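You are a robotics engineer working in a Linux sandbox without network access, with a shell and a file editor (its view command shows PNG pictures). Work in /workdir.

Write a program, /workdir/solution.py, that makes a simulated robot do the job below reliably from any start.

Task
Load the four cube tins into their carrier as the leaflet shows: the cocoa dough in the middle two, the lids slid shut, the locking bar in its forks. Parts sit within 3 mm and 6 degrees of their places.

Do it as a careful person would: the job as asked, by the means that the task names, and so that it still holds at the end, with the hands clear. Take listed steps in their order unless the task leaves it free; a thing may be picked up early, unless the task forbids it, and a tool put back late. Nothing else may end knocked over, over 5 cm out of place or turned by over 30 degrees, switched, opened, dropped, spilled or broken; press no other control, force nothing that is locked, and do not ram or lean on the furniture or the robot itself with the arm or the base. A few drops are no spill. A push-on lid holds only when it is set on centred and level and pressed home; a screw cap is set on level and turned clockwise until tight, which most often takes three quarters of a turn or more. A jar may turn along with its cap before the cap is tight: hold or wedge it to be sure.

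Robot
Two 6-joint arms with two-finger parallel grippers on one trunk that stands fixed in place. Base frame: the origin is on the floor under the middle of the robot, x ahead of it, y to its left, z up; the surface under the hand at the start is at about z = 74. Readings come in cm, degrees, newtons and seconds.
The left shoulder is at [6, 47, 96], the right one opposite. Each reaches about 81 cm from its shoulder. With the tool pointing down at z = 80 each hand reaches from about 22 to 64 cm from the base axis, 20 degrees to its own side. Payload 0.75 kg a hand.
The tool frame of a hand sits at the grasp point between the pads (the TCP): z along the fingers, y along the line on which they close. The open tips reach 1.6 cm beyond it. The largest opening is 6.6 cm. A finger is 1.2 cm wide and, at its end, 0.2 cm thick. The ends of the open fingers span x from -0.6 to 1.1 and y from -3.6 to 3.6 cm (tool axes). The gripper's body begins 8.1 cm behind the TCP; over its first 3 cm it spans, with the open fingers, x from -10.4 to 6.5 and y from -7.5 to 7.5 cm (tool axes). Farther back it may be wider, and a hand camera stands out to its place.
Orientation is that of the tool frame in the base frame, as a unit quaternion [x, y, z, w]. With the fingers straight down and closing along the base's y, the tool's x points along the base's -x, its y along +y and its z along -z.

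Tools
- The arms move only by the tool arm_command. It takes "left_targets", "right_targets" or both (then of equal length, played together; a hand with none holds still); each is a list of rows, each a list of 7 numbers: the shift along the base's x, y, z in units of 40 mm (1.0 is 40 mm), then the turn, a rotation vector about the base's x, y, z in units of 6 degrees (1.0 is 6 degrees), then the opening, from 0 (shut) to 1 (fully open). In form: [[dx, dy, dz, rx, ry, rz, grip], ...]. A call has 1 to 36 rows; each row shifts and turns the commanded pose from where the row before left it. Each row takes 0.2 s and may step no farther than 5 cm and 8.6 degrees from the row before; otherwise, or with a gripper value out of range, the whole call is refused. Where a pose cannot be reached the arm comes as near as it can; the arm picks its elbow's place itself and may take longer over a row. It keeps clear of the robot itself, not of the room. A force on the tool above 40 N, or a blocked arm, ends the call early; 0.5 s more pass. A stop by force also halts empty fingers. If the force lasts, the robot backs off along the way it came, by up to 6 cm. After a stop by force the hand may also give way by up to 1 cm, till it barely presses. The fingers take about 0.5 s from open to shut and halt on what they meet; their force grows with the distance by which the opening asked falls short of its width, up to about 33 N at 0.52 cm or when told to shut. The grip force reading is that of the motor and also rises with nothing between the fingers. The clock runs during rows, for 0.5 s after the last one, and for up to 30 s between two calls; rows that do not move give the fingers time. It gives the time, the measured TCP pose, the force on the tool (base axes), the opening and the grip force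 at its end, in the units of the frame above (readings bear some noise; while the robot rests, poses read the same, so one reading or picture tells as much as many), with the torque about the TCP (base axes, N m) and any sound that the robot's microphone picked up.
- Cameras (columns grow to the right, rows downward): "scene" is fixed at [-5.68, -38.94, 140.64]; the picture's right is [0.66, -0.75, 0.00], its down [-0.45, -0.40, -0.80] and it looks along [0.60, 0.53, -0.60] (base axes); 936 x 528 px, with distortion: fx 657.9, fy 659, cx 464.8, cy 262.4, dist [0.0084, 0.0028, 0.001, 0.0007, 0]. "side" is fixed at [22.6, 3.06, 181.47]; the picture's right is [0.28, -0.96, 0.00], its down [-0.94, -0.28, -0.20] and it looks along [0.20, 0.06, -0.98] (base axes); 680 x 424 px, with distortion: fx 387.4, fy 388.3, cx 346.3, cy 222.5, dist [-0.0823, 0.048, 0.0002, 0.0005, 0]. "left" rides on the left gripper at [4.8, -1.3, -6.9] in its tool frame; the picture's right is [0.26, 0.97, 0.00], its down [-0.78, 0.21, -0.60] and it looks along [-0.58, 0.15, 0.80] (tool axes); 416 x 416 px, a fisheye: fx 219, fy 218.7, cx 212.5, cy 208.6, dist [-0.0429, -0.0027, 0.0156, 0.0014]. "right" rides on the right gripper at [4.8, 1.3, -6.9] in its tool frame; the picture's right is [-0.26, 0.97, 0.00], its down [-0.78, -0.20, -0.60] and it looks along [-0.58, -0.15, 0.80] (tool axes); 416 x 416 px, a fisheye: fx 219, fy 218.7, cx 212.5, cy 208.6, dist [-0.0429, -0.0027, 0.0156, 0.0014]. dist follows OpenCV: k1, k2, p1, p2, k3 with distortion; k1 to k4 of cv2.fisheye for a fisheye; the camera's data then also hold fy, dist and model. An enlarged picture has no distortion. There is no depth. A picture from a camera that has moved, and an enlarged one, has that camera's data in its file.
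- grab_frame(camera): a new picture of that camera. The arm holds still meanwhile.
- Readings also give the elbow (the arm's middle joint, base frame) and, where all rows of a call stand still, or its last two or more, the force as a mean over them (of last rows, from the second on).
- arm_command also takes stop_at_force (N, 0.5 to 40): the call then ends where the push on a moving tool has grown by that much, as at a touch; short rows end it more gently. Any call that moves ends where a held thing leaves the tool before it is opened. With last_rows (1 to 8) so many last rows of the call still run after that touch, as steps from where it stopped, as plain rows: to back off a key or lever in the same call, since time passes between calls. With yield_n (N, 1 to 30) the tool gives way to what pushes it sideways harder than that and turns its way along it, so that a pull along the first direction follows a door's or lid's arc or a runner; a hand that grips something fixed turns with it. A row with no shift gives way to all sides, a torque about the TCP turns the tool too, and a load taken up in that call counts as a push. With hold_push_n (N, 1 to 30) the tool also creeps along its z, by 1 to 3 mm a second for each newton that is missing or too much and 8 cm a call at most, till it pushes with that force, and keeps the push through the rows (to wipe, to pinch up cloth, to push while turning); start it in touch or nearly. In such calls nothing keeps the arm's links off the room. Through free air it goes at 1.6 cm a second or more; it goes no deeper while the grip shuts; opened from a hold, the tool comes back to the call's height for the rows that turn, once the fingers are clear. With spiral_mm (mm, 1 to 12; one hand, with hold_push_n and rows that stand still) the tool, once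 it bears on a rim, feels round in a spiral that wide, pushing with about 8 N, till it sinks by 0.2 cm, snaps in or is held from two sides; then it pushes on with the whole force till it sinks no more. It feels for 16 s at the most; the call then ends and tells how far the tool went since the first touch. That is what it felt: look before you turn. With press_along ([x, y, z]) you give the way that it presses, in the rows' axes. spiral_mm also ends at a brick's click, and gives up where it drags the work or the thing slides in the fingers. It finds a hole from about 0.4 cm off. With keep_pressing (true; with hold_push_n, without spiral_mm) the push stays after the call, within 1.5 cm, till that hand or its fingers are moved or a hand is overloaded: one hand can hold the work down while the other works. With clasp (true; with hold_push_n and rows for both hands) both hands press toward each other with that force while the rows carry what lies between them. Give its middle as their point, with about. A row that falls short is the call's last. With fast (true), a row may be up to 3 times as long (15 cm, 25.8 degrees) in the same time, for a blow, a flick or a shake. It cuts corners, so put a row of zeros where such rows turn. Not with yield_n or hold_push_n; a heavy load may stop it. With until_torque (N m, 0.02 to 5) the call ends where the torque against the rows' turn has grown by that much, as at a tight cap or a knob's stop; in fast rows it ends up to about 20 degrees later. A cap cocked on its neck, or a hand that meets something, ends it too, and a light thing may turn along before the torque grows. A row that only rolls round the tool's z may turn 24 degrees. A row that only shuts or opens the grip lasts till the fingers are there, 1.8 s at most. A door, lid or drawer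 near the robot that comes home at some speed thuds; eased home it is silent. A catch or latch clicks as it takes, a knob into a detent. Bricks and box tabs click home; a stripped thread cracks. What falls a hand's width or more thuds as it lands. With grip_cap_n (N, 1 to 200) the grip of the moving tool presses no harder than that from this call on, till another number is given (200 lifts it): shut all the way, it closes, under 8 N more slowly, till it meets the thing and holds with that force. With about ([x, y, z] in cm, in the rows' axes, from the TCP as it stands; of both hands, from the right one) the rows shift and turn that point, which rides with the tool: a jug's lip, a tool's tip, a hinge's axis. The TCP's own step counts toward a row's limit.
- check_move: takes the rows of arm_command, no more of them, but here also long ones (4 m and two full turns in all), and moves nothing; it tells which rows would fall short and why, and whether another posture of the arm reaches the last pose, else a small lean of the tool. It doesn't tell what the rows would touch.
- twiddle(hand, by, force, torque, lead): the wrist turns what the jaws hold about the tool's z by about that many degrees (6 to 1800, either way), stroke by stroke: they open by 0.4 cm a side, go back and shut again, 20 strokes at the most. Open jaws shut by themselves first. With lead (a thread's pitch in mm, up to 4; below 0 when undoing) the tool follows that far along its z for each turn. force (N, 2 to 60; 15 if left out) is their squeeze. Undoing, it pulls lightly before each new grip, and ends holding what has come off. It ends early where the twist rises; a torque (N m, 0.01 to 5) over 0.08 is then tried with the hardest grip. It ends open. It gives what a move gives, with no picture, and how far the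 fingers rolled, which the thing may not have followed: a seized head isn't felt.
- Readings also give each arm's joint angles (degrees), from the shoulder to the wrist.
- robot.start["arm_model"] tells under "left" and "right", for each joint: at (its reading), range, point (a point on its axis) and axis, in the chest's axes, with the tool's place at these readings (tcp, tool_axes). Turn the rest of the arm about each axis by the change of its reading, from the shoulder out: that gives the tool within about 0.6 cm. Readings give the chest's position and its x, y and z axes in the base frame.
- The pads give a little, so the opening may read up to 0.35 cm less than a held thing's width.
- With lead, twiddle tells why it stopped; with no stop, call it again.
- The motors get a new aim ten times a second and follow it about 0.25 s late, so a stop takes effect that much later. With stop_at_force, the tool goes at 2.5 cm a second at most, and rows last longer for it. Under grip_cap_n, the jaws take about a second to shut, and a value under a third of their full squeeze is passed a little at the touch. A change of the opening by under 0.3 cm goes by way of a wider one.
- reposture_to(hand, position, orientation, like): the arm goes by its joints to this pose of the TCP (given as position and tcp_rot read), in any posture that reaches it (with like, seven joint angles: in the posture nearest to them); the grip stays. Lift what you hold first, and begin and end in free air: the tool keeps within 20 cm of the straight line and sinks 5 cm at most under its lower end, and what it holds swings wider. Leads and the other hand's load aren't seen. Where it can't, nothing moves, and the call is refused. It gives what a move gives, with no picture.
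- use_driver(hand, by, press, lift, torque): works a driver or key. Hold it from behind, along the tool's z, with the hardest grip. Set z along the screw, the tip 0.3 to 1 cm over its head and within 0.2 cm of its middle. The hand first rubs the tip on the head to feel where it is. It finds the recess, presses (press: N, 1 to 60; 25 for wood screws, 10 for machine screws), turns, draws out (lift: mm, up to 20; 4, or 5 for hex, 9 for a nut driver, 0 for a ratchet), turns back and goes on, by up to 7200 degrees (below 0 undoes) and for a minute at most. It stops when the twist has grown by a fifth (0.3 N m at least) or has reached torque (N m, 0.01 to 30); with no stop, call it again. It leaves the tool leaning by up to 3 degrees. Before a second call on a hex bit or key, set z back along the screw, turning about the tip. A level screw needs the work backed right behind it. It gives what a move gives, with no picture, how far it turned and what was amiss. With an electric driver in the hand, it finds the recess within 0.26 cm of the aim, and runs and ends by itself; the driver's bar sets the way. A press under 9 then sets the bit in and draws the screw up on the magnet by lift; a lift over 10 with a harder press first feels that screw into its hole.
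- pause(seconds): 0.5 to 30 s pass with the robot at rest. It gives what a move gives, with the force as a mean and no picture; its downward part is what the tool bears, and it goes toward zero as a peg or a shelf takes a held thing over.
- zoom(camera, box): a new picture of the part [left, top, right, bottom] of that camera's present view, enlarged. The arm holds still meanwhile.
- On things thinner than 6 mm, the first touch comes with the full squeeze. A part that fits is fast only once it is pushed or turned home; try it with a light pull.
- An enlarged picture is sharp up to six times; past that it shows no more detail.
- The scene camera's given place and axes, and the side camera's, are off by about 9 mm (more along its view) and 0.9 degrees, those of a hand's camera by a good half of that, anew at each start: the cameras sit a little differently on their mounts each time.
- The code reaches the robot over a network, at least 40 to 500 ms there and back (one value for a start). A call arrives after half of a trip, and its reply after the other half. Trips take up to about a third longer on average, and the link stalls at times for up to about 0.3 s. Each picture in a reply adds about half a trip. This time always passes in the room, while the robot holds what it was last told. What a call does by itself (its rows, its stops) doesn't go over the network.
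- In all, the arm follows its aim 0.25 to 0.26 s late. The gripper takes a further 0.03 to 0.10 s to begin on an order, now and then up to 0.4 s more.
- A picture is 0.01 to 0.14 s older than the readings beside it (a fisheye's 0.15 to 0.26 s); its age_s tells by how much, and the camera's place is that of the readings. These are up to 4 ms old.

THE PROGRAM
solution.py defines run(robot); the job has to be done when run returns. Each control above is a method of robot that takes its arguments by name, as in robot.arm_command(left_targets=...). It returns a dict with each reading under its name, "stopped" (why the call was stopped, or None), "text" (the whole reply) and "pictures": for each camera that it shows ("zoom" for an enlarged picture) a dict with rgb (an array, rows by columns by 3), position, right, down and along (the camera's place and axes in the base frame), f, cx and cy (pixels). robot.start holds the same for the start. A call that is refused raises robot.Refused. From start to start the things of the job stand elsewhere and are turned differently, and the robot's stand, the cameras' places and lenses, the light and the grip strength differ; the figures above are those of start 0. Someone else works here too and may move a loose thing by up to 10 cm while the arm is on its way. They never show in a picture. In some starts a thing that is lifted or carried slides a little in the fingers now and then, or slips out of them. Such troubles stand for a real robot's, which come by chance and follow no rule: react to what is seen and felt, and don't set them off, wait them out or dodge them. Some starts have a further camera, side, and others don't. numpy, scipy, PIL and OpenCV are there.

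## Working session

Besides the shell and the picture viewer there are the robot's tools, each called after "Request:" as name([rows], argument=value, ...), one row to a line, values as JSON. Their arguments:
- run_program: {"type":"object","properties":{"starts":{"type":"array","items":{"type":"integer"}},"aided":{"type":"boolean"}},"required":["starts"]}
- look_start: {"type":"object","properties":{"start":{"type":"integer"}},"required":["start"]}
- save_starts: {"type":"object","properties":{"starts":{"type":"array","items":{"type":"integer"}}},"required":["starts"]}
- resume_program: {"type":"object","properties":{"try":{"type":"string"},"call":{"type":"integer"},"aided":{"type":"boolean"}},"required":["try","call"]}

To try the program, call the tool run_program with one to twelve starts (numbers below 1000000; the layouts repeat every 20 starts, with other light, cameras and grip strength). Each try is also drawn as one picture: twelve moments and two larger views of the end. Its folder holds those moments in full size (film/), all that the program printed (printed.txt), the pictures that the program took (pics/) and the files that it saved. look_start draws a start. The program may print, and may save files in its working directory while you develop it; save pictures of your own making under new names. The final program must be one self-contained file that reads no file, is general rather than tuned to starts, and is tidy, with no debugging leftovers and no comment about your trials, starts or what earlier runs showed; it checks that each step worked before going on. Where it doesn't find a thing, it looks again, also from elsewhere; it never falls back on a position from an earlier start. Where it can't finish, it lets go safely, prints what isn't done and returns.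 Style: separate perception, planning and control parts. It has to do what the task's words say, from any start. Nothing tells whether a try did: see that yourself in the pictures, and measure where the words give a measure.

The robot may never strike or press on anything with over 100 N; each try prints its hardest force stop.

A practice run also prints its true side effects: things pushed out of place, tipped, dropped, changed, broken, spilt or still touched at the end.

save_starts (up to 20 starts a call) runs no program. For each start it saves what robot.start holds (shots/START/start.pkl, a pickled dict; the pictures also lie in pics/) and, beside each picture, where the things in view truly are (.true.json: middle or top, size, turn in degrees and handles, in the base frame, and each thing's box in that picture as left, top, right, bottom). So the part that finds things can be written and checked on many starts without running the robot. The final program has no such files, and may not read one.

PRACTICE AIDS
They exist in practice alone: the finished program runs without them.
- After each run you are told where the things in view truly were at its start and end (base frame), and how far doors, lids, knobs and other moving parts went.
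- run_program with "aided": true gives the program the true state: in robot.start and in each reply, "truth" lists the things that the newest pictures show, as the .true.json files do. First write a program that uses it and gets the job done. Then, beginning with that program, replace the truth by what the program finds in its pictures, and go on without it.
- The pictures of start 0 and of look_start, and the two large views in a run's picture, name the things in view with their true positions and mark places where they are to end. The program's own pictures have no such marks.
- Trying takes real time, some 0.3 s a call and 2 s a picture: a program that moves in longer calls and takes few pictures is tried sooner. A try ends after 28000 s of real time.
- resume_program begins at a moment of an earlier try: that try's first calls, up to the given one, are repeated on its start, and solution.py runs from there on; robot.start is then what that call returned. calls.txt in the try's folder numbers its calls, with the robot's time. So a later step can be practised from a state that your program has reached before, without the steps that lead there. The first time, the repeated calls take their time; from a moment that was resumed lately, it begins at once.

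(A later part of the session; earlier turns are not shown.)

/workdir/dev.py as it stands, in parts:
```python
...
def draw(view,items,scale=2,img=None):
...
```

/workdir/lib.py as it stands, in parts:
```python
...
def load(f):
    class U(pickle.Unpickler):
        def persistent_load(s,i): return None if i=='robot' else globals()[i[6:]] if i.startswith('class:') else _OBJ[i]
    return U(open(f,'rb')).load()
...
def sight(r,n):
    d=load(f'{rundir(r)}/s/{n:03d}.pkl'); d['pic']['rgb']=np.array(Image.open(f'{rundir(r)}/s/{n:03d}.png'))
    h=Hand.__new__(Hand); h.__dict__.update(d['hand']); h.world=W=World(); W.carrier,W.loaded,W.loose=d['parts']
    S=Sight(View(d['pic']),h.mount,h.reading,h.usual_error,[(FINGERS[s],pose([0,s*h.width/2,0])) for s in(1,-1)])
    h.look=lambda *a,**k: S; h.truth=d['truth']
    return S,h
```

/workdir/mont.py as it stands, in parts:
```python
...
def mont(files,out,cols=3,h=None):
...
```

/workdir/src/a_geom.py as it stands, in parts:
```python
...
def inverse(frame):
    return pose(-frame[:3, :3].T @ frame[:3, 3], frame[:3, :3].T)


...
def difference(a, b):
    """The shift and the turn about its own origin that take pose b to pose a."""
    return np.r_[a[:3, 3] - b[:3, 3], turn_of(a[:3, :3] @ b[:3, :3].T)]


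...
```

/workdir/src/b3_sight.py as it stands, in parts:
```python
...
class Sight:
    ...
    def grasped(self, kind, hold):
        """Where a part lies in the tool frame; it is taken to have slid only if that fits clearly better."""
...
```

```bash
cd /workdir && cat src/b4_survey.py src/c_plan.py
```

```text
# ----------------------------------------------------------------------------
# The whole table, from several pictures
# ----------------------------------------------------------------------------

STOCK = {TIN: 4, PLAIN: 2, COCOA: 2, LID: 4, BAR: 1}
TABLE_CELL = 0.5
TABLE_GRID = np.stack(np.meshgrid(np.arange(24, 80, TABLE_CELL), np.arange(-32, 76, TABLE_CELL), [TABLE_Z],
                                  indexing="ij"), -1)[:, :, 0]


class World:
    """What is known of the table: the carrier, the parts in it, the loose parts, and where the wood is bare."""

    def __init__(self):
        self.carrier = None
        self.loaded, self.loose = [], []
        self.room = None

    def parts(self, *but):
        return [part for part in [self.carrier, *self.loaded, *self.loose] if part not in but]

    def around(self, part, *but):
        """The parts that may hide some of this one."""
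        return [other for other in self.parts(part, *but)
                if apart(other.frame, part.frame)[0] < other.kind.radius + part.kind.radius + 5]

    def missing(self):
        known = [part.kind for part in self.loaded + self.loose]
        return [kind for kind, count in STOCK.items() if known.count(kind) < count]

    def spot_carrier(self, sights):
        """The pictures of one hand that show the carrier, each with its fix. The hand's lean need not be known."""
        fixes = [fix for sight in sights for fix in sight.find(CARRIER, below(sight), 22, 0, 30, 2, 3.0)]
        best = max(fixes, key=lambda fix: fix.support * (3 + fix.shown), default=None)
        if best is None or best.support < SURE:
            return []
        seen = []
        for sight in sights:
            sight.error = best.error
            fixes = sight.find(CARRIER, best.frame[:3, 3], 3.5, yaw_of(best.frame), 3, 2, 1.1)
            seen += [(sight, fix) for fix in fixes[:1] if fix.support > 0.9 * best.support and fix.shown > 0.3]
        return seen

    def anchor(self, sights):
        """Place the carrier so that the hand's path as seen from it matches the path as read."""
        seen = self.spot_carrier(sights)
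        while len(seen) > 1:
            read = np.array([sight.reading[:2, 3] for sight, _ in seen]) @ [1, 1j]
            local = np.array([(inverse(fix.frame) @ sight.reading)[:2, 3] for sight, fix in seen]) @ [1, 1j]
            turn = np.angle(np.vdot(local - local.mean(), read - read.mean()))
            origins = read - local * np.exp(1j * turn)
            misses = np.abs(origins - origins.mean())
            if misses.max() < 0.9:
                self.carrier = self.carrier or Part(CARRIER, None)
                self.carrier.put(pose([origins.mean().real, origins.mean().imag, TABLE_Z], rot_z(np.degrees(turn))))
                return self.align(sights, seen)
            del seen[misses.argmax()]
        return None

    def align(self, sights, seen):
        """Correct each picture's hand by the carrier in it; gives the hand's usual error."""
        errors = {sight: difference(self.carrier.frame @ inverse(fix.frame) @ offset(sight.reading, fix.error), sight.reading)
                  for sight, fix in seen}
        usual = np.mean(list(errors.values()), 0)
        for sight in sights:
            sight.error = errors.get(sight, usual)
        return usual

    def take_stock(self, sights):
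        """Find the loose parts. Tall ones come first, since what they cover cannot be another part."""
        self.loose = []
        for kind in self.missing():
            rivals = []
            for sight in sights:
                rivals += sight.find(kind, below(sight) + [0, 0, kind.rests[0]], 20, 0, 35 if kind is BAR else 180,
                                     STOCK[kind] + 1, 0.3, self.parts())
            if kind is BAR:
                self.map_room(sights)
                rivals = [self.cross_check(fix, sights) for fix in rivals if fix.support > 0.8 * SURE and self.stands_free(fix)]
            for fix in sorted(rivals, key=lambda fix: -fix.support * (0.5 + fix.shown)):
                alone = all(apart(fix.frame, part.frame)[0] > 3 for part in self.loose + self.loaded)
                if fix.support > SURE and fix.shown > 0.6 and alone and kind in self.missing():
                    self.loose.append(Part(kind, fix.frame))
        self.map_room(sights)

    def map_room(self, sights):
        bare = np.max([sight.bareness(TABLE_GRID, self.parts()) for sight in sights], 0) % 2 == 1
        self.room = TABLE_CELL * ndimage.distance_transform_edt(np.pad(ndimage.median_filter(bare, 5)[1:-1, 1:-1], 1))

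    def room_at(self, points):
        """How far the points are from anything on the table that is not a part of the job."""
        return ndimage.map_coordinates(self.room, ((points - TABLE_GRID[0, 0])[:, :2] / TABLE_CELL).T, order=1)

    def stands_free(self, fix):
        points = apply(fix.frame, fix.kind.shape.middles)
        return np.median(self.room_at(points)) > 0.9 and np.median(ground(points, self.parts(), 0.4)) <= TABLE_Z

    def cross_check(self, fix, sights):
        """Fit a part anew to all the pictures that show most of it."""
        def frame_of(values):
            return fix.frame @ pose([values[0], values[1], 0], rot_z(values[2]))

        looks = [(sight.view, lambda values, sight=sight: inverse(sight.camera()) @ frame_of(values),
                  sight.screens + sight.nearby(self.parts())) for sight in sights]
        shares = [sight.share_shown(fix.kind, look[1](np.zeros(3)), look[2]) for sight, look in zip(sights, looks)]
        looks = [look for look, share in zip(looks, shares) if share >= 0.7 * max(shares)]
        values, support = search(fix.kind.shape, looks, [0.3, 1.5, 1.0], rivals=2)
        return fix._replace(frame=frame_of(values), support=support, shown=max(shares))


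def below(sight):
    """The middle of the stretch of table that a survey picture shows."""
    return np.r_[sight.reading[:2, 3] + [3, 0], TABLE_Z]


# ============================================================================
# Planning: clearances, grasps and free places
# ============================================================================

Grasp = namedtuple("Grasp", "tool opening width depth")


def ground(points, parts, margin):
    """The height of the tallest thing under each point or within the margin of it."""
    height = np.full(len(points), TABLE_Z)
    for part in parts:
        low, high = part.kind.shape.bounds.transpose(1, 0, 2)
        local = apply(inverse(part.frame), points)[:, None, :2]
        over = ((local > low[:, :2] - margin) & (local < high[:, :2] + margin)).all(2)
        height = np.maximum(height, (over * (high[:, 2] + part.frame[2, 3])).max(1))
    return height


def headroom(points, parts, margin):
    return (points[:, 2] - ground(points, parts, margin)).min()


def lattice(xs, ys, zs, step=1.5):
    return box(*(np.linspace(low, high, int(abs(high - low) / step) + 2) for low, high in (xs, ys, zs)))


def finger_points(width):
    rings = [finger_solid(1, depth)[4:] for depth in (-1.6, -1.3, -1.0, -0.7, -0.4, 0, 0.5, 1, 2, 3, 4, 5.5)]
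    return np.vstack(mirrored(np.vstack(rings) + [0, width / 2, 0]))


def hand_points(width):
    """Points on the hand in the tool frame: fingers, their slides, the rail, the camera and the block opposite."""
    slides = mirrored(lattice([-1.8, 1.8], [width / 2 + 1, width / 2 + 4.2], [-8, -6.5]))
    return np.vstack([finger_points(width), *slides, lattice([-2.4, 2.4], [-7.5, 7.5], [-11.5, -8.8]),
                      lattice([3.6, 6.5], [-2.6, 2.6], [-9, -6.6]), lattice([-12, -5], [-3, 3], [-15, -9.5], 3)])


def tool_at(tip, rotation):
    return pose(tip - rotation @ TIP, rotation)


def slope(angle):
    return np.tan(np.radians(angle))


def tin_grasp(side, tilt):
    """Across the rim, from outside."""
    tool = tool_at([0.8 * slope(tilt), 0, TIN_HEIGHT - 1.5], tool_rotation(0, tilt))
    return Grasp(pose(rotation=rot_z(side)) @ tool, FULL_WIDTH, 2 * RIM_HALF, 1.9)


def roll_grasp(heading, tilt):
    """By the top only, since the fingers have little room in a tin."""
    tool = tool_at([0.2 * slope(tilt), 0, ROLL_HEIGHT - 0.95], tool_rotation(0, tilt))
    return Grasp(pose(rotation=rot_z(heading)) @ tool, 5.2, 2 * ROLL_RADIUS, 1.4)


def lid_grasp(side, tilt):
    """By the tab: by its two edges from behind (side 0), or by its faces from a side."""
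    height = LID_TOP + 0.3 + 0.48 * np.sin(np.radians(abs(tilt)))
    tool = tool_at([0.1 + 0.6 * slope(tilt), 0, height], tool_rotation(0, tilt))
    frame = pose([TAB_X, 0, 0], rot_z(side)) @ tool
    return Grasp(frame, 5.0, 2 * TAB_HALF, 1.7) if side == 0 else Grasp(frame, 3.2, 0.26, 1.7)


def bar_grasp(side, tilt, lean=0.0):
    """By the middle of its faces. Leaning fingers reach farther; the bar then tips to lie flat in them."""
    opening = 2.6 - 0.03 * abs(lean)
    rotation = rot_y(-lean) @ tool_rotation(side, tilt)
    lowest = apply(tool_at(np.zeros(3), rotation), finger_points(opening))[:, 2].min()
    return Grasp(tool_at([0.35 * slope(lean), 0, (0.15 if lean else 0.7) - lowest], rotation), opening, 0.6, 1.6)


def can_grasp(arm, frame, grasp, others):
    tool = frame @ grasp.tool
    return arm.reaches(tool) and headroom(apply(tool, hand_points(grasp.opening)), others, 0.15) > 0.1


def choose_tin(arm, world, pocket):
    """The tin and the grasp with the least tilt that also reaches the pocket; near tins first."""
    tins = sorted((part for part in world.loose if part.kind is TIN), key=lambda tin: tin.frame[0, 3])
    for turned, tilt, tin, side in itertools.product((45, 100), range(15, 61, 3), tins, (0, 90, -90, 180)):
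        if (abs(wrap(yaw_of(tin.frame) + side)) <= turned and arm.reaches(pocket @ tin_grasp(0, tilt).tool)
                and can_grasp(arm, tin.frame, tin_grasp(side, tilt), world.parts(tin))):
            tin.put(tin.frame @ pose(rotation=rot_z(side)))
            return tin, tin_grasp(0, tilt)
    raise Setback("no tin can be brought to its pocket")


def roll_drop(tool, tin):
    """How far above a tin's floor the roll must be let go for the opened fingers to clear the rim."""
    return 0.12 - headroom(apply(tool, finger_points(2 * ROLL_RADIUS + 0.25)), [tin], 0.06)


def choose_roll(arm, world, kind, tin):
    """The roll and grasp, and the heading at the tin that lets it be lowered farthest."""
    seat = raised(tin.frame, TIN_FLOOR)
    options = [(roll_drop(tool, tin) + 0.004 * tilt + 0.002 * abs(heading), heading, tilt)
               for heading in range(-60, 1, 15) for tilt in range(6, 55, 3)
               for tool in [seat @ roll_grasp(heading, tilt).tool] if arm.reaches(tool)]
    rolls = sorted((part for part in world.loose if part.kind is kind), key=lambda roll: -roll.frame[1, 3])
    for (_, heading, tilt), roll, turn in itertools.product(sorted(options), rolls, (-20, -45, 0, -70)):
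        frame = pose(roll.frame[:3, 3], rot_z(turn - heading))
        if can_grasp(arm, frame, roll_grasp(heading, tilt), world.parts(roll)):
            roll.put(frame)
            return roll, roll_grasp(heading, tilt)
    raise Setback(f"no {kind.name} can be brought to its tin")


def sliding_grasps(arm, tin):
    """The grasps with which a lid can be slid home on the tin, the least tilted first."""
    grasps = [lid_grasp(0, tilt) for tilt in range(15, 49, 3)]
    return [grasp for grasp in grasps if arm.reaches(tin.frame @ pose([0.4, 0, 0]) @ LID_SHUT @ grasp.tool)]


def choose_lid(arm, world, tin):
    """A lid that the arm can slide onto the tin as it lies, and the grasp; None if there is none."""
    for grasp, lid in itertools.product(sliding_grasps(arm, tin), world.loose):
        if lid.kind is LID and can_grasp(arm, lid.frame, grasp, world.parts(lid)):
            return lid, grasp
    return None


def is_free(world, part, frame, gap):
    points = apply(frame, part.kind.shape.middles[::3])
    return world.room_at(points).min() > gap and ground(points, world.parts(part), gap).max() <= TABLE_Z


def choose_relay(giver, taker, world, tin):
    """A lid, the giver's grasp, and a free place to which it can bring the lid for the taker."""
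    lids = sorted((part for part in world.loose if part.kind is LID),
                  key=lambda lid: np.linalg.norm(lid.frame[:3, 3] - taker.kinematics.shoulder))
    places = [pose([x, y, TABLE_Z], rot_z(yaw)) for x in range(32, 56, 2) for y in range(-14, 14, 2)
              for yaw in (-15, -30, -45)]
    for taking, lid in itertools.product(sliding_grasps(taker, tin), lids):
        others = world.parts(lid)
        free = [place for place in places if taker.reaches(place @ taking.tool, 3.0) and is_free(world, lid, place, 1.5)]
        free.sort(key=lambda place: np.dot(apart(place, lid.frame), [1, 0.05]))
        for tilt, side in itertools.product(range(10, 51, 5), (90, 0, -90)):
            grasp = lid_grasp(side, tilt)
            if can_grasp(giver, lid.frame, grasp, others):
                for place in free:
                    if can_grasp(giver, place, grasp, others) and can_grasp(taker, place, taking, others):
                        return lid, grasp, place
    raise Setback("no lid can be handed over")


def choose_bar_grasp(arm, world, bar):
    """The most upright grasp of the bar as it stands: its tilt and lean."""
    for lean, tilt in itertools.product(range(0, 43, 2), range(15, 46, 5)):
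        if can_grasp(arm, bar.frame, bar_grasp(-90, tilt, lean), world.parts(bar)):
            return tilt, lean
    raise Setback("the bar is out of reach")


def choose_bar_place(arm, world, bar, tilt):
    """A free place where the bar can wait, clear of the lids' way and of the carrier once that is full."""
    grasp = bar_grasp(-90, tilt)
    lids = [Part(LID, world.carrier.frame @ pocket @ LID_SHUT) for pocket in POCKETS]
    places = [pose([x, y, TABLE_Z], rot_z(yaw)) for x in range(34, 62) for y in range(22, 70) for yaw in range(-10, 101, 5)]
    places.sort(key=lambda place: np.linalg.norm(place[:2, 3] - bar.frame[:2, 3]) + 0.2 * abs(yaw_of(place)))
    for place in places:
        if (is_free(world, bar, place, 1.8) and arm.reaches(place @ grasp.tool, 3.0)
                and headroom(apply(place @ grasp.tool, hand_points(grasp.opening)), world.parts(bar) + lids, 0.8) > 0.1):
            return place
    raise Setback("there is no room to set the bar down")
```

```bash
cd /workdir && cat src/d1_arm.py src/d2_hand.py src/e_job.py
```

```text
# ============================================================================
# Control: one arm, steered through its joints' friction
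# ============================================================================

class Setback(Exception):
    """A step did not work out; it may be tried again."""


class Arm:
    """Moves a hand to true poses.

    reading is the pose that the motors report, tool the true one as far as the camera has shown it.
    A joint rests anywhere within a band round its aim, so each aim is led by half of that band.
    """

    BAND = np.array([0.2, 1.6, 0.9, 0.0, 0.0, 0.0])
    RUN_UP = np.array([0.6, 1.0, 0.8, 1.0, 1.0, 1.0])

    def __init__(self, robot, side):
        start = robot.start
        self.robot, self.side = robot, side
        self.kinematics = Kinematics(start["arm_model"][side], pose(start["chest position"], np.array(start["chest axes"]).T))
        self.error = np.zeros(6)
        self._read(start)
        self.command = self.reading.copy()
        self.opening = FULL_WIDTH
        self.lead = np.zeros(6)
        self.sag = np.zeros(6)

    def _read(self, reply):
        key = self.side + "_"
        self.reading = pose(reply[key + "position"], Rotation.from_quat(reply[key + "tcp_rot"]).as_matrix())
        self.joints = self.kinematics.solve(self.reading, np.array(reply[key + "joint angles"])[self.kinematics.live])
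        self.width = reply[key + "width"]

    @property
    def tool(self):
        return offset(self.reading, self.error)

    def reaches(self, goal, spare=1.5):
        """Whether the hand can come down on the pose with the elbow and the wrist both bent."""
        goal = offset(goal, -self.error)
        if min(self.kinematics.spare_reach(goal), self.kinematics.spare_reach(raised(goal, 9)) + 0.7) < spare:
            return False
        joints = self.kinematics.follow([raised(goal, height) for height in (0, 3, 6, 9)], np.zeros(6))
        return self.kinematics.at_ease(joints) and (joints[:, 4] * np.sign(joints[0, 4]) > [14, 14, 10, 6]).all()

    def route(self, start, end, count=25):
        """Poses from start to end: in a straight line, or by the joints where that would wind up the wrist."""
        shares = np.linspace(0, 1, count)
        line = [blend(start, end, share) for share in shares]
        joints = self.kinematics.follow([offset(frame, -self.error) for frame in line], self.joints)
        if abs(joints[-1, 3]) < 100 and np.abs(joints[:, 3]).max() < 135 and np.abs(np.diff(joints[:, 3])).max() < 15:
            return line
        last = self.kinematics.solve(offset(end, -self.error))
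        return [offset(self.kinematics.forward(joints[0] + share * (last - joints[0])), self.error) for share in shares]

    def _play(self, aims):
        """Send the aims as rows, and one more to come to rest."""
        rows, last = [], self.command
        for aim in aims + aims[-1:]:
            distance, angle = apart(aim, last)
            count = int(max(distance / 4.5, angle / 8)) + 1
            rows += [[*(difference(aim, last) / count / [4, 4, 4, 6, 6, 6]), self.opening / FULL_WIDTH]] * count
            last = aim
        for first in range(0, len(rows), 36):
            reply = self.robot.arm_command(**{self.side + "_targets": np.array(rows[first:first + 36]).tolist()})
            self._read(reply)
            if reply["stopped"]:
                self.command = offset(self.reading, -self.sag)
                self.lead[:] = 0
                raise Setback(f"the {self.side} arm was stopped: {reply['stopped']}")
        self.command = last

    def move(self, *goals, pace=2.5, free=True):
        """Go in straight lines through the goals, pace cm a row. Only moves in free air teach the sag."""
        aims, last, joints, lead = [], self.reading, self.joints, self.lead
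        for goal in goals:
            goal = offset(goal, -self.error)
            distance, angle = apart(goal, last)
            count = int(max(distance / pace, angle / min(7.0, 4 * pace))) + 1
            for step in range(1, count + 1):
                wanted = self.kinematics.solve(blend(last, goal, step / count), joints)
                lead = np.clip(lead + (wanted - joints) / 0.15, -1, 1)
                joints = wanted
                aims.append(offset(self.kinematics.forward(joints + lead * self.BAND / 2), -self.sag))
            last = goal
        self._play(aims)
        self.lead = lead
        distance, angle = apart(self.reading, last)
        if distance > 4 or angle > 8:
            raise Setback(f"the {self.side} hand did not get where it was sent")
        if free:
            self.sag = difference(self.kinematics.forward(self.joints + lead * self.BAND / 2), self.command)

    def arrive(self, goal, way=(0, 0, -1)):
        """Reach the goal with a short run-up of every joint, so that each trails as it will on the way onward."""
        end = offset(goal, -self.error)
        joints = self.kinematics.solve(end, self.joints)
        back = self.kinematics.solve(shifted(end, -0.8 * unit(way)), joints) - joints
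        back = np.sign(back + 0.03) * np.maximum(np.abs(back), self.RUN_UP)
        start = offset(self.kinematics.forward(joints + back), self.error)
        self.move(start, start, goal, pace=max(0.6, apart(self.tool, start)[0] / 8))

    def grip(self, opening):
        self.opening = float(np.clip(opening, 0, FULL_WIDTH))
        self._play([self.command])


class Hand(Arm):
    """An arm with its camera: looks, lines up by sight, picks and lets go."""

    def __init__(self, robot, side, world):
        super().__init__(robot, side)
        self.world = world
        self.mount, self.mount_support = camera_mount(View(robot.start["pictures"][side]), self.reading, self.width)
        self.usual_error = np.zeros(6)
        self.load = self.hold = None

    def look(self):
        view = View(self.robot.grab_frame(camera=self.side)["pictures"][self.side])
        fingers = [(FINGERS[side], pose([0, side * self.width / 2, 0])) for side in (1, -1)]
        return Sight(view, self.mount, self.reading, self.usual_error, fingers)

    def track(self, part):
        """Look at a part, and at the load, and correct where they and the hand are taken to be."""
        sight = self.look()
        if self.load:
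            self.hold, support = sight.grasped(self.load.kind, self.hold)
            sight.screens.append((self.load.kind.shape, inverse(self.mount) @ self.hold))
        others = self.world.around(part, self.load)
        fix = sight.locate(part.kind, part.frame, others=others)
        if fix.support < SURE and part.base is None:
            fixes = sight.find(part.kind, part.frame[:3, 3], 12, yaw_of(part.frame), 30, others=others)
            fix = max([fix, *fixes], key=lambda fix: fix.support)
        if fix.support < 0.45:
            raise Setback(f"the {part.kind.name} is not where it was")
        part.put(fix.frame, part.base)
        self.error = fix.error
        return sight

    def travel(self, goal):
        """Go to the goal over everything that stands between."""
        body = hand_points(self.opening)
        if self.load:
            body = np.vstack([body, apply(self.hold, self.load.kind.shape.middles)])
        parts, gap = self.world.parts(self.load), 1.6 if self.load else 3.5
        level = min(self.tool[2, 3], goal[2, 3])
        for _ in range(8):
            path = self.route(*(raised(end, max(0, level - end[2, 3])) for end in (self.tool, goal)))
            lack = gap - min(headroom(apply(frame, body), parts, 2.0) for frame in path)
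            if lack < 0.2:
                break
            level += lack + 0.3
        stride = 6 if np.dot(apart(path[0], path[-1]), [1, 0.3]) < 15 else 2
        self.move(*path[::stride], goal, pace=2.5 if self.load else 4.0)

    def line_up(self, part, aim, within, way=(0, 0, -1)):
        """Bring the tool to the pose that aim() works out anew after each look at the part."""
        self.travel(raised(aim(), 2.5))
        self.track(part)
        for attempt in range(7):
            if np.linalg.norm((aim() - self.tool)[:2, 3]) > 2.5:
                self.travel(raised(aim(), 2.5))
            self.arrive(aim() if attempt else raised(aim(), 0.5), way)
            self.track(part)
            miss = difference(self.tool, aim())
            if np.linalg.norm(miss * [1, 1, 0.6, 0.09, 0.06, 0.06]) < within * (1 + 0.2 * attempt):
                return
        raise Setback(f"the {self.side} hand does not line up with the {part.kind.name}")

    def pick(self, part, grasp):
        self.grip(grasp.opening)
        self.line_up(part, lambda: raised(part.frame @ grasp.tool, grasp.depth + 0.5), 0.13)
        self.move(part.frame @ grasp.tool, pace=0.6, free=False)
        self.track(part)
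        self.grip(0)
        if not -0.6 < self.width - grasp.width < 0.3:
            raise Setback(f"the fingers did not close on the {part.kind.name}")
        self.load, self.hold = part, inverse(self.tool) @ part.frame
        self.hold[1, 3] -= apply(self.hold @ grasp.tool, TIP)[1]
        self.move(raised(self.tool, 2.0), pace=0.8)

    def let_go(self, frame, base=None, gap=0.8):
        part, self.load = self.load, None
        part.put(frame, base)
        if base:
            self.world.loose.remove(part)
            self.world.loaded.append(part)
        self.grip(self.width + gap)
        self.move(raised(self.tool, 4.0), pace=0.8)


# ============================================================================
# The job
# ============================================================================

LOOKOUTS = {"left": [([39, 44, 97], 0, 5), ([56, 44, 97], 0, 10), ([58, 27, 94], -12, 18), ([56, 10, 94], -12, 27),
                     ([39, 16, 97], -12, 8)],
            "right": [([55, -9, 96], 20, 20), ([39, -9, 97], 15, 8)]}
REST = {"left": pose([36, 42, 98], tool_rotation(0, 10)), "right": pose([36, -30, 100], tool_rotation(20, 10))}


class Job:
    def __init__(self, robot):
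        self.world = World()
        self.left, self.right = (Hand(robot, side, self.world) for side in ("left", "right"))

    def tour(self, hand):
        sights = []
        for position, heading, tilt in LOOKOUTS[hand.side]:
            hand.arrive(pose(position, tool_rotation(heading, tilt)))
            sights.append(hand.look())
        hand.move(REST[hand.side], pace=4.0)
        return sights

    def survey(self):
        left, right = self.tour(self.left), self.tour(self.right)
        self.left.usual_error = self.left.error = self.world.anchor(left)
        self.right.usual_error = self.right.error = self.world.align(right, self.world.spot_carrier(right))
        self.world.take_stock(left + right)

    def tin_in(self, slot):
        return next(part for part in self.world.loaded if part.kind is TIN and apart(part.local, POCKETS[slot])[0] < 2)

    def load_tin(self, slot):
        hand, carrier = self.left, self.world.carrier
        tin, grasp = choose_tin(hand, self.world, carrier.frame @ POCKETS[slot])
        hand.pick(tin, grasp)

        def seated():
            return carrier.frame @ POCKETS[slot] @ inverse(hand.hold)

        hand.line_up(carrier, lambda: raised(seated(), POCKET_TOP - CARRIER_FLOOR + 0.6), 0.1)
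        hand.move(seated(), pace=0.5, free=False)
        hand.track(carrier)
        hand.let_go(carrier.frame @ POCKETS[slot], carrier)
        hand.track(tin)

    def load_roll(self, slot):
        hand, tin = self.left, self.tin_in(slot)
        roll, grasp = choose_roll(hand, self.world, COCOA if slot in (1, 2) else PLAIN, tin)
        hand.pick(roll, grasp)

        def seated():
            return raised(tin.frame, TIN_FLOOR) @ inverse(hand.hold)

        hand.line_up(tin, lambda: raised(seated(), TIN_HEIGHT + 0.5), 0.2)
        hand.move(raised(seated(), 3.0), pace=0.6)
        hand.track(tin)
        hand.move(raised(seated(), roll_drop(seated(), tin)), pace=0.5, free=False)
        hand.track(tin)
        hand.let_go(raised(tin.frame, TIN_FLOOR), tin, 0.6)
        hand.track(tin)

    def close_tin(self, slot):
        hand, tin = self.left, self.tin_in(slot)
        if not choose_lid(hand, self.world, tin):
            self.relay_lid(tin)
        lid, grasp = choose_lid(hand, self.world, tin)
        hand.pick(lid, grasp)

        def slid(back, up=0.0):
            return tin.frame @ pose([-back, 0, up]) @ LID_SHUT @ inverse(hand.hold)

        hand.line_up(tin, lambda: slid(6.1, 0.8), 0.1, (1, 0, -1))
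        for back, up in ((5.3, -0.05), (4.3, -0.05), (2.5, 0), (-0.15, 0)):
            hand.move(slid(back, up), pace=0.4, free=False)
            hand.look()
        hand.let_go(tin.frame @ LID_SHUT, tin, 2.0)
        hand.look()

    def relay_lid(self, tin):
        hand = self.right
        lid, grasp, place = choose_relay(hand, self.left, self.world, tin)
        self.left.travel(REST["left"])
        hand.pick(lid, grasp)
        self.set_down(hand, place)
        hand.travel(REST["right"])

    def set_down(self, hand, place):
        part, goal = hand.load, place @ inverse(hand.hold)
        hand.travel(raised(goal, 2.5))
        hand.arrive(raised(goal, 1.2))
        hand.move(raised(goal, -0.1), pace=0.5, free=False)
        hand.let_go(place, gap=2.0)
        hand.track(part)

    def fetch_bar(self):
        hand = self.left
        bar = next(part for part in self.world.loose if part.kind is BAR)
        tilt, lean = choose_bar_grasp(hand, self.world, bar)
        place = choose_bar_place(hand, self.world, bar, tilt)
        grasp = bar_grasp(-90, tilt, lean)
        hand.pick(bar, grasp)
        tip = apply(inverse(hand.hold), TIP)
        hand.hold = inverse(tool_at([0, tip[1], tip[2]], tool_rotation(-90, tilt)))
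        hand.look()
        self.set_down(hand, place)

    def steps(self):
        yield self.survey, ()
        for step in (self.load_tin, self.load_roll, self.close_tin):
            for slot in range(4):
                yield step, (slot,)


def run(robot):
    job = Job(robot)
    for step, arguments in job.steps():
        step(*arguments)
```

```bash
cd /workdir && cat build.sh hook.py lib.py dev.py lg mont.py
```

```text
#!/bin/bash
# build.sh LAST RESUME
cd /workdir; cat src/*.py > solution.py
if [ "$1" != final ]; then printf "\nLAST=${1:-99}\nRESUME='/workdir/runs/$2'\n" >> solution.py; cat hook.py >> solution.py; fi
python3 -c "exec(open('solution.py').read())"


# ---- development harness ----
import pickle, time, traceback, json, os, sys
sys.path.insert(0,'/workdir')
import dev as _dev
from PIL import Image as _Image
np.set_printoptions(precision=2,suppress=True,linewidth=220,floatmode='fixed')
_K={k.name:k for k in (CARRIER,TIN,LID,PLAIN,COCOA,BAR)}
_OBJ={**{n:k for n,k in _K.items()},**{n+'.shape':k.shape for n,k in _K.items()},'F1':FINGERS[1],'F-1':FINGERS[-1]}
class _P(pickle.Pickler):
    def persistent_id(s,o):
        if isinstance(o,_Robot): return 'robot'
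        if isinstance(o,type) and globals().get(o.__name__) is o and o is not Rotation: return 'class:'+o.__name__
        if isinstance(o,(Kind,Shape)): return next((n for n,k in _OBJ.items() if k is o),None)
def _load(f,robot=None):
    class U(pickle.Unpickler):
        def persistent_load(s,i): return robot if i=='robot' else globals()[i[6:]] if i.startswith('class:') else _OBJ[i]
    return U(open(f,'rb')).load()
_S=dict(n=0,t=0,truth=None,t0=time.time())
def log(*a):
    with open('log.txt','a') as f: print(f"[{_S['n']:3d}]",*[round(x,2) if isinstance(x,float) else x for x in a],file=f)
class _Robot:
    def __init__(s,r): s.r=r; s.start=r.start
    def __getattr__(s,name):
        def call(**k):
            r=getattr(s.r,name)(**k); _S['n']+=1; _S['t']=r.get('time_s',_S['t']); _S['last']=r
            if r.get('pictures'):
                _S['pic']=list(r['pictures'].values())[0]
                if r.get('truth'):
                    _S['truth']=r['truth']; open('truth.jsonl','a').write(json.dumps([_S['n'],r['truth']])+'\n')
            if r.get('stopped'): log('STOPPED',r['stopped'])
            for key in r:
                if 'sound' in key or 'heard' in key: log('SOUND',r[key])
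            return r
        return call
def _wrap(cls,name,after):
    f=getattr(cls,name)
    def g(self,*a,**k):
        r=f(self,*a,**k); after(self,r,*a,**k); return r
    setattr(cls,name,g)
def _looked(h,s,*a,**k):
    s.n=_S['n']; s.fixes=[]
    os.makedirs('s',exist_ok=True)
    _P(open(f's/{s.n:03d}.pkl','wb')).dump(dict(pic={k:v for k,v in _S['pic'].items() if k!='rgb'},hand={k:v for k,v in h.__dict__.items() if k not in('kinematics','world')},parts=(h.world.carrier,h.world.loaded,h.world.loose),truth=_S['truth']))
    _Image.fromarray(s.view.rgb).save(f's/{s.n:03d}.png')
def _tracked(h,s,part,*a,**k):
    f=max(s.fixes,key=lambda f:f.support)
    log(h.side[0],'track',part.kind.name,np.r_[part.frame[:2,3],yaw_of(part.frame)],'sup %.2f sh %.2f'%(f.support,f.shown),'de',(h.error-h.usual_error)[2:5],
        *(('load',difference(inverse(part.frame)@h.tool@h.hold,np.eye(4)),'%.2f'%getattr(s,'gs',0)) if h.load else ('tip',apply(inverse(part.frame)@h.tool,TIP))))
_wrap(Hand,'look',_looked); _wrap(Hand,'track',_tracked)
_wrap(Sight,'locate',lambda s,r,*a,**k: s.fixes.append(r) if hasattr(s,'fixes') else None)
_wrap(Sight,'grasped',lambda s,r,*a,**k: setattr(s,'gs',r[1]))
_wrap(Arm,'grip',lambda h,r,*a,**k: log(h.side[0],'grip',float(a[0]),'->',h.width))
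def run(robot):
    robot=_Robot(robot); first=0
    if robot.start['time_s']>0: first,job=_load(RESUME,robot)
    else: job=Job(robot)
    try:
        for i,(step,args) in enumerate(job.steps()):
            if i<first or i>=LAST: continue
            _P(open(f'state{i}.pkl','wb')).dump((i,job)); log('== step',i,step.__name__,args,'t',_S['t'],'real',round(time.time()-_S['t0']))
            step(*args)
            _P(open(f'state{i+1}.pkl','wb')).dump((i+1,job))
        log('== end',_S['t'],round(time.time()-_S['t0']))
    except Exception:
        log(traceback.format_exc()[-700:]); print(traceback.format_exc()[-500:])
from dev import *
import time,sys
for f in sorted(glob.glob('/workdir/src/*.py')):
    if 'c_arm0' not in f: exec(compile(open(f).read(),f,'exec'))
np.set_printoptions(precision=2,floatmode='fixed',sign=' ')
KINDS={'tin carrier':CARRIER,'cube tin':TIN,'sliding lid':LID,'frozen plain dough roll':PLAIN,'frozen cocoa dough roll':COCOA,'locking bar':BAR}
fr=lambda t: pose([*t['centre'][:2],t['foot_top_z'][0]],rot_z(t['yaw']+90))
_K={k.name:k for k in (CARRIER,TIN,LID,PLAIN,COCOA,BAR)}
_OBJ={**{n:k for n,k in _K.items()},**{n+'.shape':k.shape for n,k in _K.items()},'F1':FINGERS[1],'F-1':FINGERS[-1]}
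def load(f):
    class U(pickle.Unpickler):
        def persistent_load(s,i): return None if i=='robot' else globals()[i[6:]] if i.startswith('class:') else _OBJ[i]
    return U(open(f,'rb')).load()
def rundir(r): return glob.glob(f'/workdir/runs/{r}*')[0] if not os.path.isdir(f'/workdir/runs/{r}') else f'/workdir/runs/{r}'
def sight(r,n):
    d=load(f'{rundir(r)}/s/{n:03d}.pkl'); d['pic']['rgb']=np.array(Image.open(f'{rundir(r)}/s/{n:03d}.png'))
    h=Hand.__new__(Hand); h.__dict__.update(d['hand']); h.world=W=World(); W.carrier,W.loaded,W.loose=d['parts']
    S=Sight(View(d['pic']),h.mount,h.reading,h.usual_error,[(FINGERS[s],pose([0,s*h.width/2,0])) for s in(1,-1)])
    h.look=lambda *a,**k: S; h.truth=d['truth']
    return S,h
import json, pickle, glob, os, numpy as np
from PIL import Image
from mont import mont
def loadpic(f):
    f=f.replace('.png','').replace('.json','')
    d=json.load(open(f+'.json')); d['rgb']=np.array(Image.open(f+'.png').convert('RGB')); return d
def start(i): return pickle.load(open(f'/workdir/shots/{i}/start.pkl','rb'))
def truth(i):
    th={}
    for f in glob.glob(f'/workdir/shots/{i}/pics/*.true.json'):
        for t in json.load(open(f))['things']: th[(t['name'],tuple(t['centre']))]=t
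    return [th[k] for k in sorted(th)]
import cv2
def draw(view,items,scale=2,img=None):
    im=cv2.resize(view.rgb,None,fx=scale,fy=scale,interpolation=cv2.INTER_CUBIC) if img is None else img
    for it in items:
        shape,T=it[:2]; col=it[2] if len(it)>2 else (0,255,0)
        sh,ol=shape.visible(np.linalg.inv(T)[:3,3])
        ap=lambda P: P@T[:3,:3].T+T[:3,3]
        a=view.project(ap(shape.middles-.5*shape.halves))[sh]; b=view.project(ap(shape.middles+.5*shape.halves))[sh]
        for p,q in zip(a,b):
            if np.abs(p).max()<5000 and np.abs(q).max()<5000:
                cv2.line(im,tuple((((p+.5)*scale-.5)*16).astype(int)),tuple((((q+.5)*scale-.5)*16).astype(int)),col,1,cv2.LINE_AA,4)
    return im
np.set_printoptions(precision=3,suppress=True,linewidth=200)
def plot(series,out,w=1500,h=260):
    rows=[]
    cols=[(0,0,0),(220,0,0),(0,150,0),(0,0,255),(200,120,0),(160,0,160),(0,160,160)]
    for title,S in series:
        im=np.full((h,w,3),255,np.uint8); lo=min(np.min(s) for s in S); hi=max(np.max(s) for s in S)+1e-6
        Y=lambda v:(h-8-(np.asarray(v)-lo)/(hi-lo)*(h-16)).astype(int)
        st=0.5 if hi-lo<8 else 5
        for g in np.arange(np.ceil(lo/st)*st,hi,st): cv2.line(im,(0,int(Y(g))),(w,int(Y(g))),(220,220,220)); cv2.putText(im,f'{g:.1f}',(0,int(Y(g))),0,.35,(0,0,0))
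        for s,c in zip(S,cols):
            P=np.c_[np.linspace(30,w-5,len(s)).astype(int),Y(s)]; cv2.polylines(im,[P.astype(np.int32)],False,c,1,cv2.LINE_AA)
            for p in P: cv2.circle(im,tuple(map(int,p)),1,c,-1)
        cv2.putText(im,title,(40,14),0,.5,(0,0,0)); im[-1]=0; rows.append(im)
    Image.fromarray(np.vstack(rows)).save(out)
#!/bin/bash
cat $(ls -d /workdir/runs/${1}* | tail -1)/log.txt | sed 's/  */ /g;s/\[ /[/g;s/ track//' | cut -c1-170
import sys
from PIL import Image
import numpy as np
def mont(files,out,cols=3,h=None):
    ims=[Image.open(f).convert('RGB') if isinstance(f,str) else Image.fromarray(f) for f in files]
    if h: ims=[i.resize((int(i.width*h/i.height),h),Image.LANCZOS) for i in ims]
    rows=[ims[i:i+cols] for i in range(0,len(ims),cols)]
    W=max(sum(i.width for i in r) for r in rows); H=sum(max(i.height for i in r) for r in rows)
    o=Image.new('RGB',(W,H)); y=0
    for r in rows:
        x=0
        for i in r: o.paste(i,(x,y)); x+=i.width
        y+=max(i.height for i in r)
    o.save(out)
if __name__=='__main__':
    mont(sys.argv[4:],sys.argv[1],int(sys.argv[2]),int(sys.argv[3]))
```

```bash
cd /workdir && ./lg 012; ls runs/012_start0/s; cat runs/012_start0/printed.txt | head -30; cat > t20.py <<'E'
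from lib import *
r=sys.argv[1]; ims=[]
for n in map(int,sys.argv[2:]):
    S,h=sight(r,n); items=[]
    if h.load:
        hold,sup=S.grasped(h.load.kind,h.hold); print(n,sup,difference(hold,h.hold))
        items.append((h.load.kind.shape,inverse(h.mount)@hold))
    ims.append(draw(S.view,items,1.6))
mont(ims,'pics/a.png',3)
E
python3 t20.py 012 $(ls runs/012_start0/s/*.png | sed 's/.*\///;s/.png//;s/^0*//' | tail -7 | head -6)
```

```text
[0] == step 0 survey () t 0 real 0
[16] == step 1 load_tin (0,) t 27.4 real 37
[17] l grip 6.6 -> 6.62
[19] l tin [43.73 39.82 -24.17] sup 0.76 sh 0.92 de [-0.08 0.29 -0.89] tip [0.35 -0.01 8.24]
[21] l tin [43.74 39.81 -24.24] sup 0.74 sh 0.93 de [-0.12 0.40 -0.65] tip [1.10 0.04 6.81]
[23] l tin [43.73 39.81 -24.45] sup 0.70 sh 0.98 de [-0.13 0.38 -0.85] tip [0.99 0.01 6.29]
[25] l tin [43.61 39.73 -25.52] sup 0.57 sh 1.00 de [-0.19 0.05 -0.61] tip [1.05 0.15 3.88]
[26] l grip 0.0 -> 5.61
[29] l carrier [60.81 17.59 3.62] sup 0.68 sh 0.35 de [-0.37 -0.10 0.76] load [0.33 -10.94 3.77 0.87 1.57 -0.19] 0.47
[31] l carrier [60.82 17.54 3.64] sup 0.69 sh 0.31 de [-0.35 -0.15 0.68] load [0.61 -11.28 2.82 -0.12 0.28 0.33] 0.38
[33] l carrier [60.82 17.56 3.61] sup 0.70 sh 0.30 de [-0.42 -0.15 0.76] load [-0.16 -11.26 1.93 0.74 8.46 0.20] 0.43
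[35] l carrier [60.91 17.49 3.51] sup 0.69 sh 0.28 de [-0.46 -0.27 0.77] load [0.64 -11.26 2.44 -0.39 -0.16 0.48] 0.42
[37] l carrier [60.88 17.49 3.55] sup 0.70 sh 0.28 de [-0.43 -0.22 0.80] load [0.57 -11.27 2.33 0.37 0.06 0.35] 0.46
[39] l carrier [60.95 17.49 3.36] sup 0.68 sh 0.26 de [-0.47 -0.08 1.01] load [1.39 -11.32 1.92 -1.38 -5.77 0.58] 0.44
[40] l grip 6.49 -> 6.53
[42] Traceback (most recent call last):
 File "solution.py", line 1358, in run
 step(*args)
 ~~~~^^^^^^^
 File "solution.py", line 1219, in load_tin
 hand.track(tin)
 ~~~~~~~~~~^^^^^
 File "solution.py", line 1335, in g
 r=f(self,*a,**k); after(self,r,*a,**k); return r
 File "solution.py", line 1118, in
 raise Setback(f"the {part.kind.name} is not where it was")
<run_path>.Setback: the tin is not where it was

002.pkl
002.png
004.pkl
004.png
006.pkl
006.png
008.pkl
008.png
010.pkl
010.png
013.pkl
013.png
015.pkl
015.png
019.pkl
019.png
021.pkl
021.png
023.pkl
023.png
025.pkl
025.png
029.pkl
029.png
031.pkl
031.png
033.pkl
033.png
035.pkl
035.png
037.pkl
037.png
039.pkl
039.png
042.pkl
042.png
Traceback (most recent call last):
  File "solution.py", line 1358, in run
    step(*args)
    ~~~~^^^^^^^
  File "solution.py", line 1219, in load_tin
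    hand.track(tin)
    ~~~~~~~~~~^^^^^
  File "solution.py", line 1335, in g
    r=f(self,*a,**k); after(self,r,*a,**k); return r
  File "solution.py", line 1118, in track
    raise Setback(f"the {part.kind.name} is not where it was")
<run_path>.Setback: the tin is not where it was

29 0.47275608079284653 [-0.65  0.10 -0.03  0.49 -0.52 -0.55]
31 0.3794672942788068 [ 0.01  0.00 -0.00 -0.27  0.25 -0.07]
33 0.43183445350957117 [ 0.73  0.04 -0.32 -0.41  8.46  0.62]
35 0.4243809980956433 [-0.12 -0.01  0.13 -0.10 -0.28 -0.46]
37 0.4582216374943677 [-0.01 -0.00  0.01 -0.24 -0.09 -0.18]
39 0.44235699558901603 [-0.27 -0.06  0.07  0.50 -4.46 -0.69]
```

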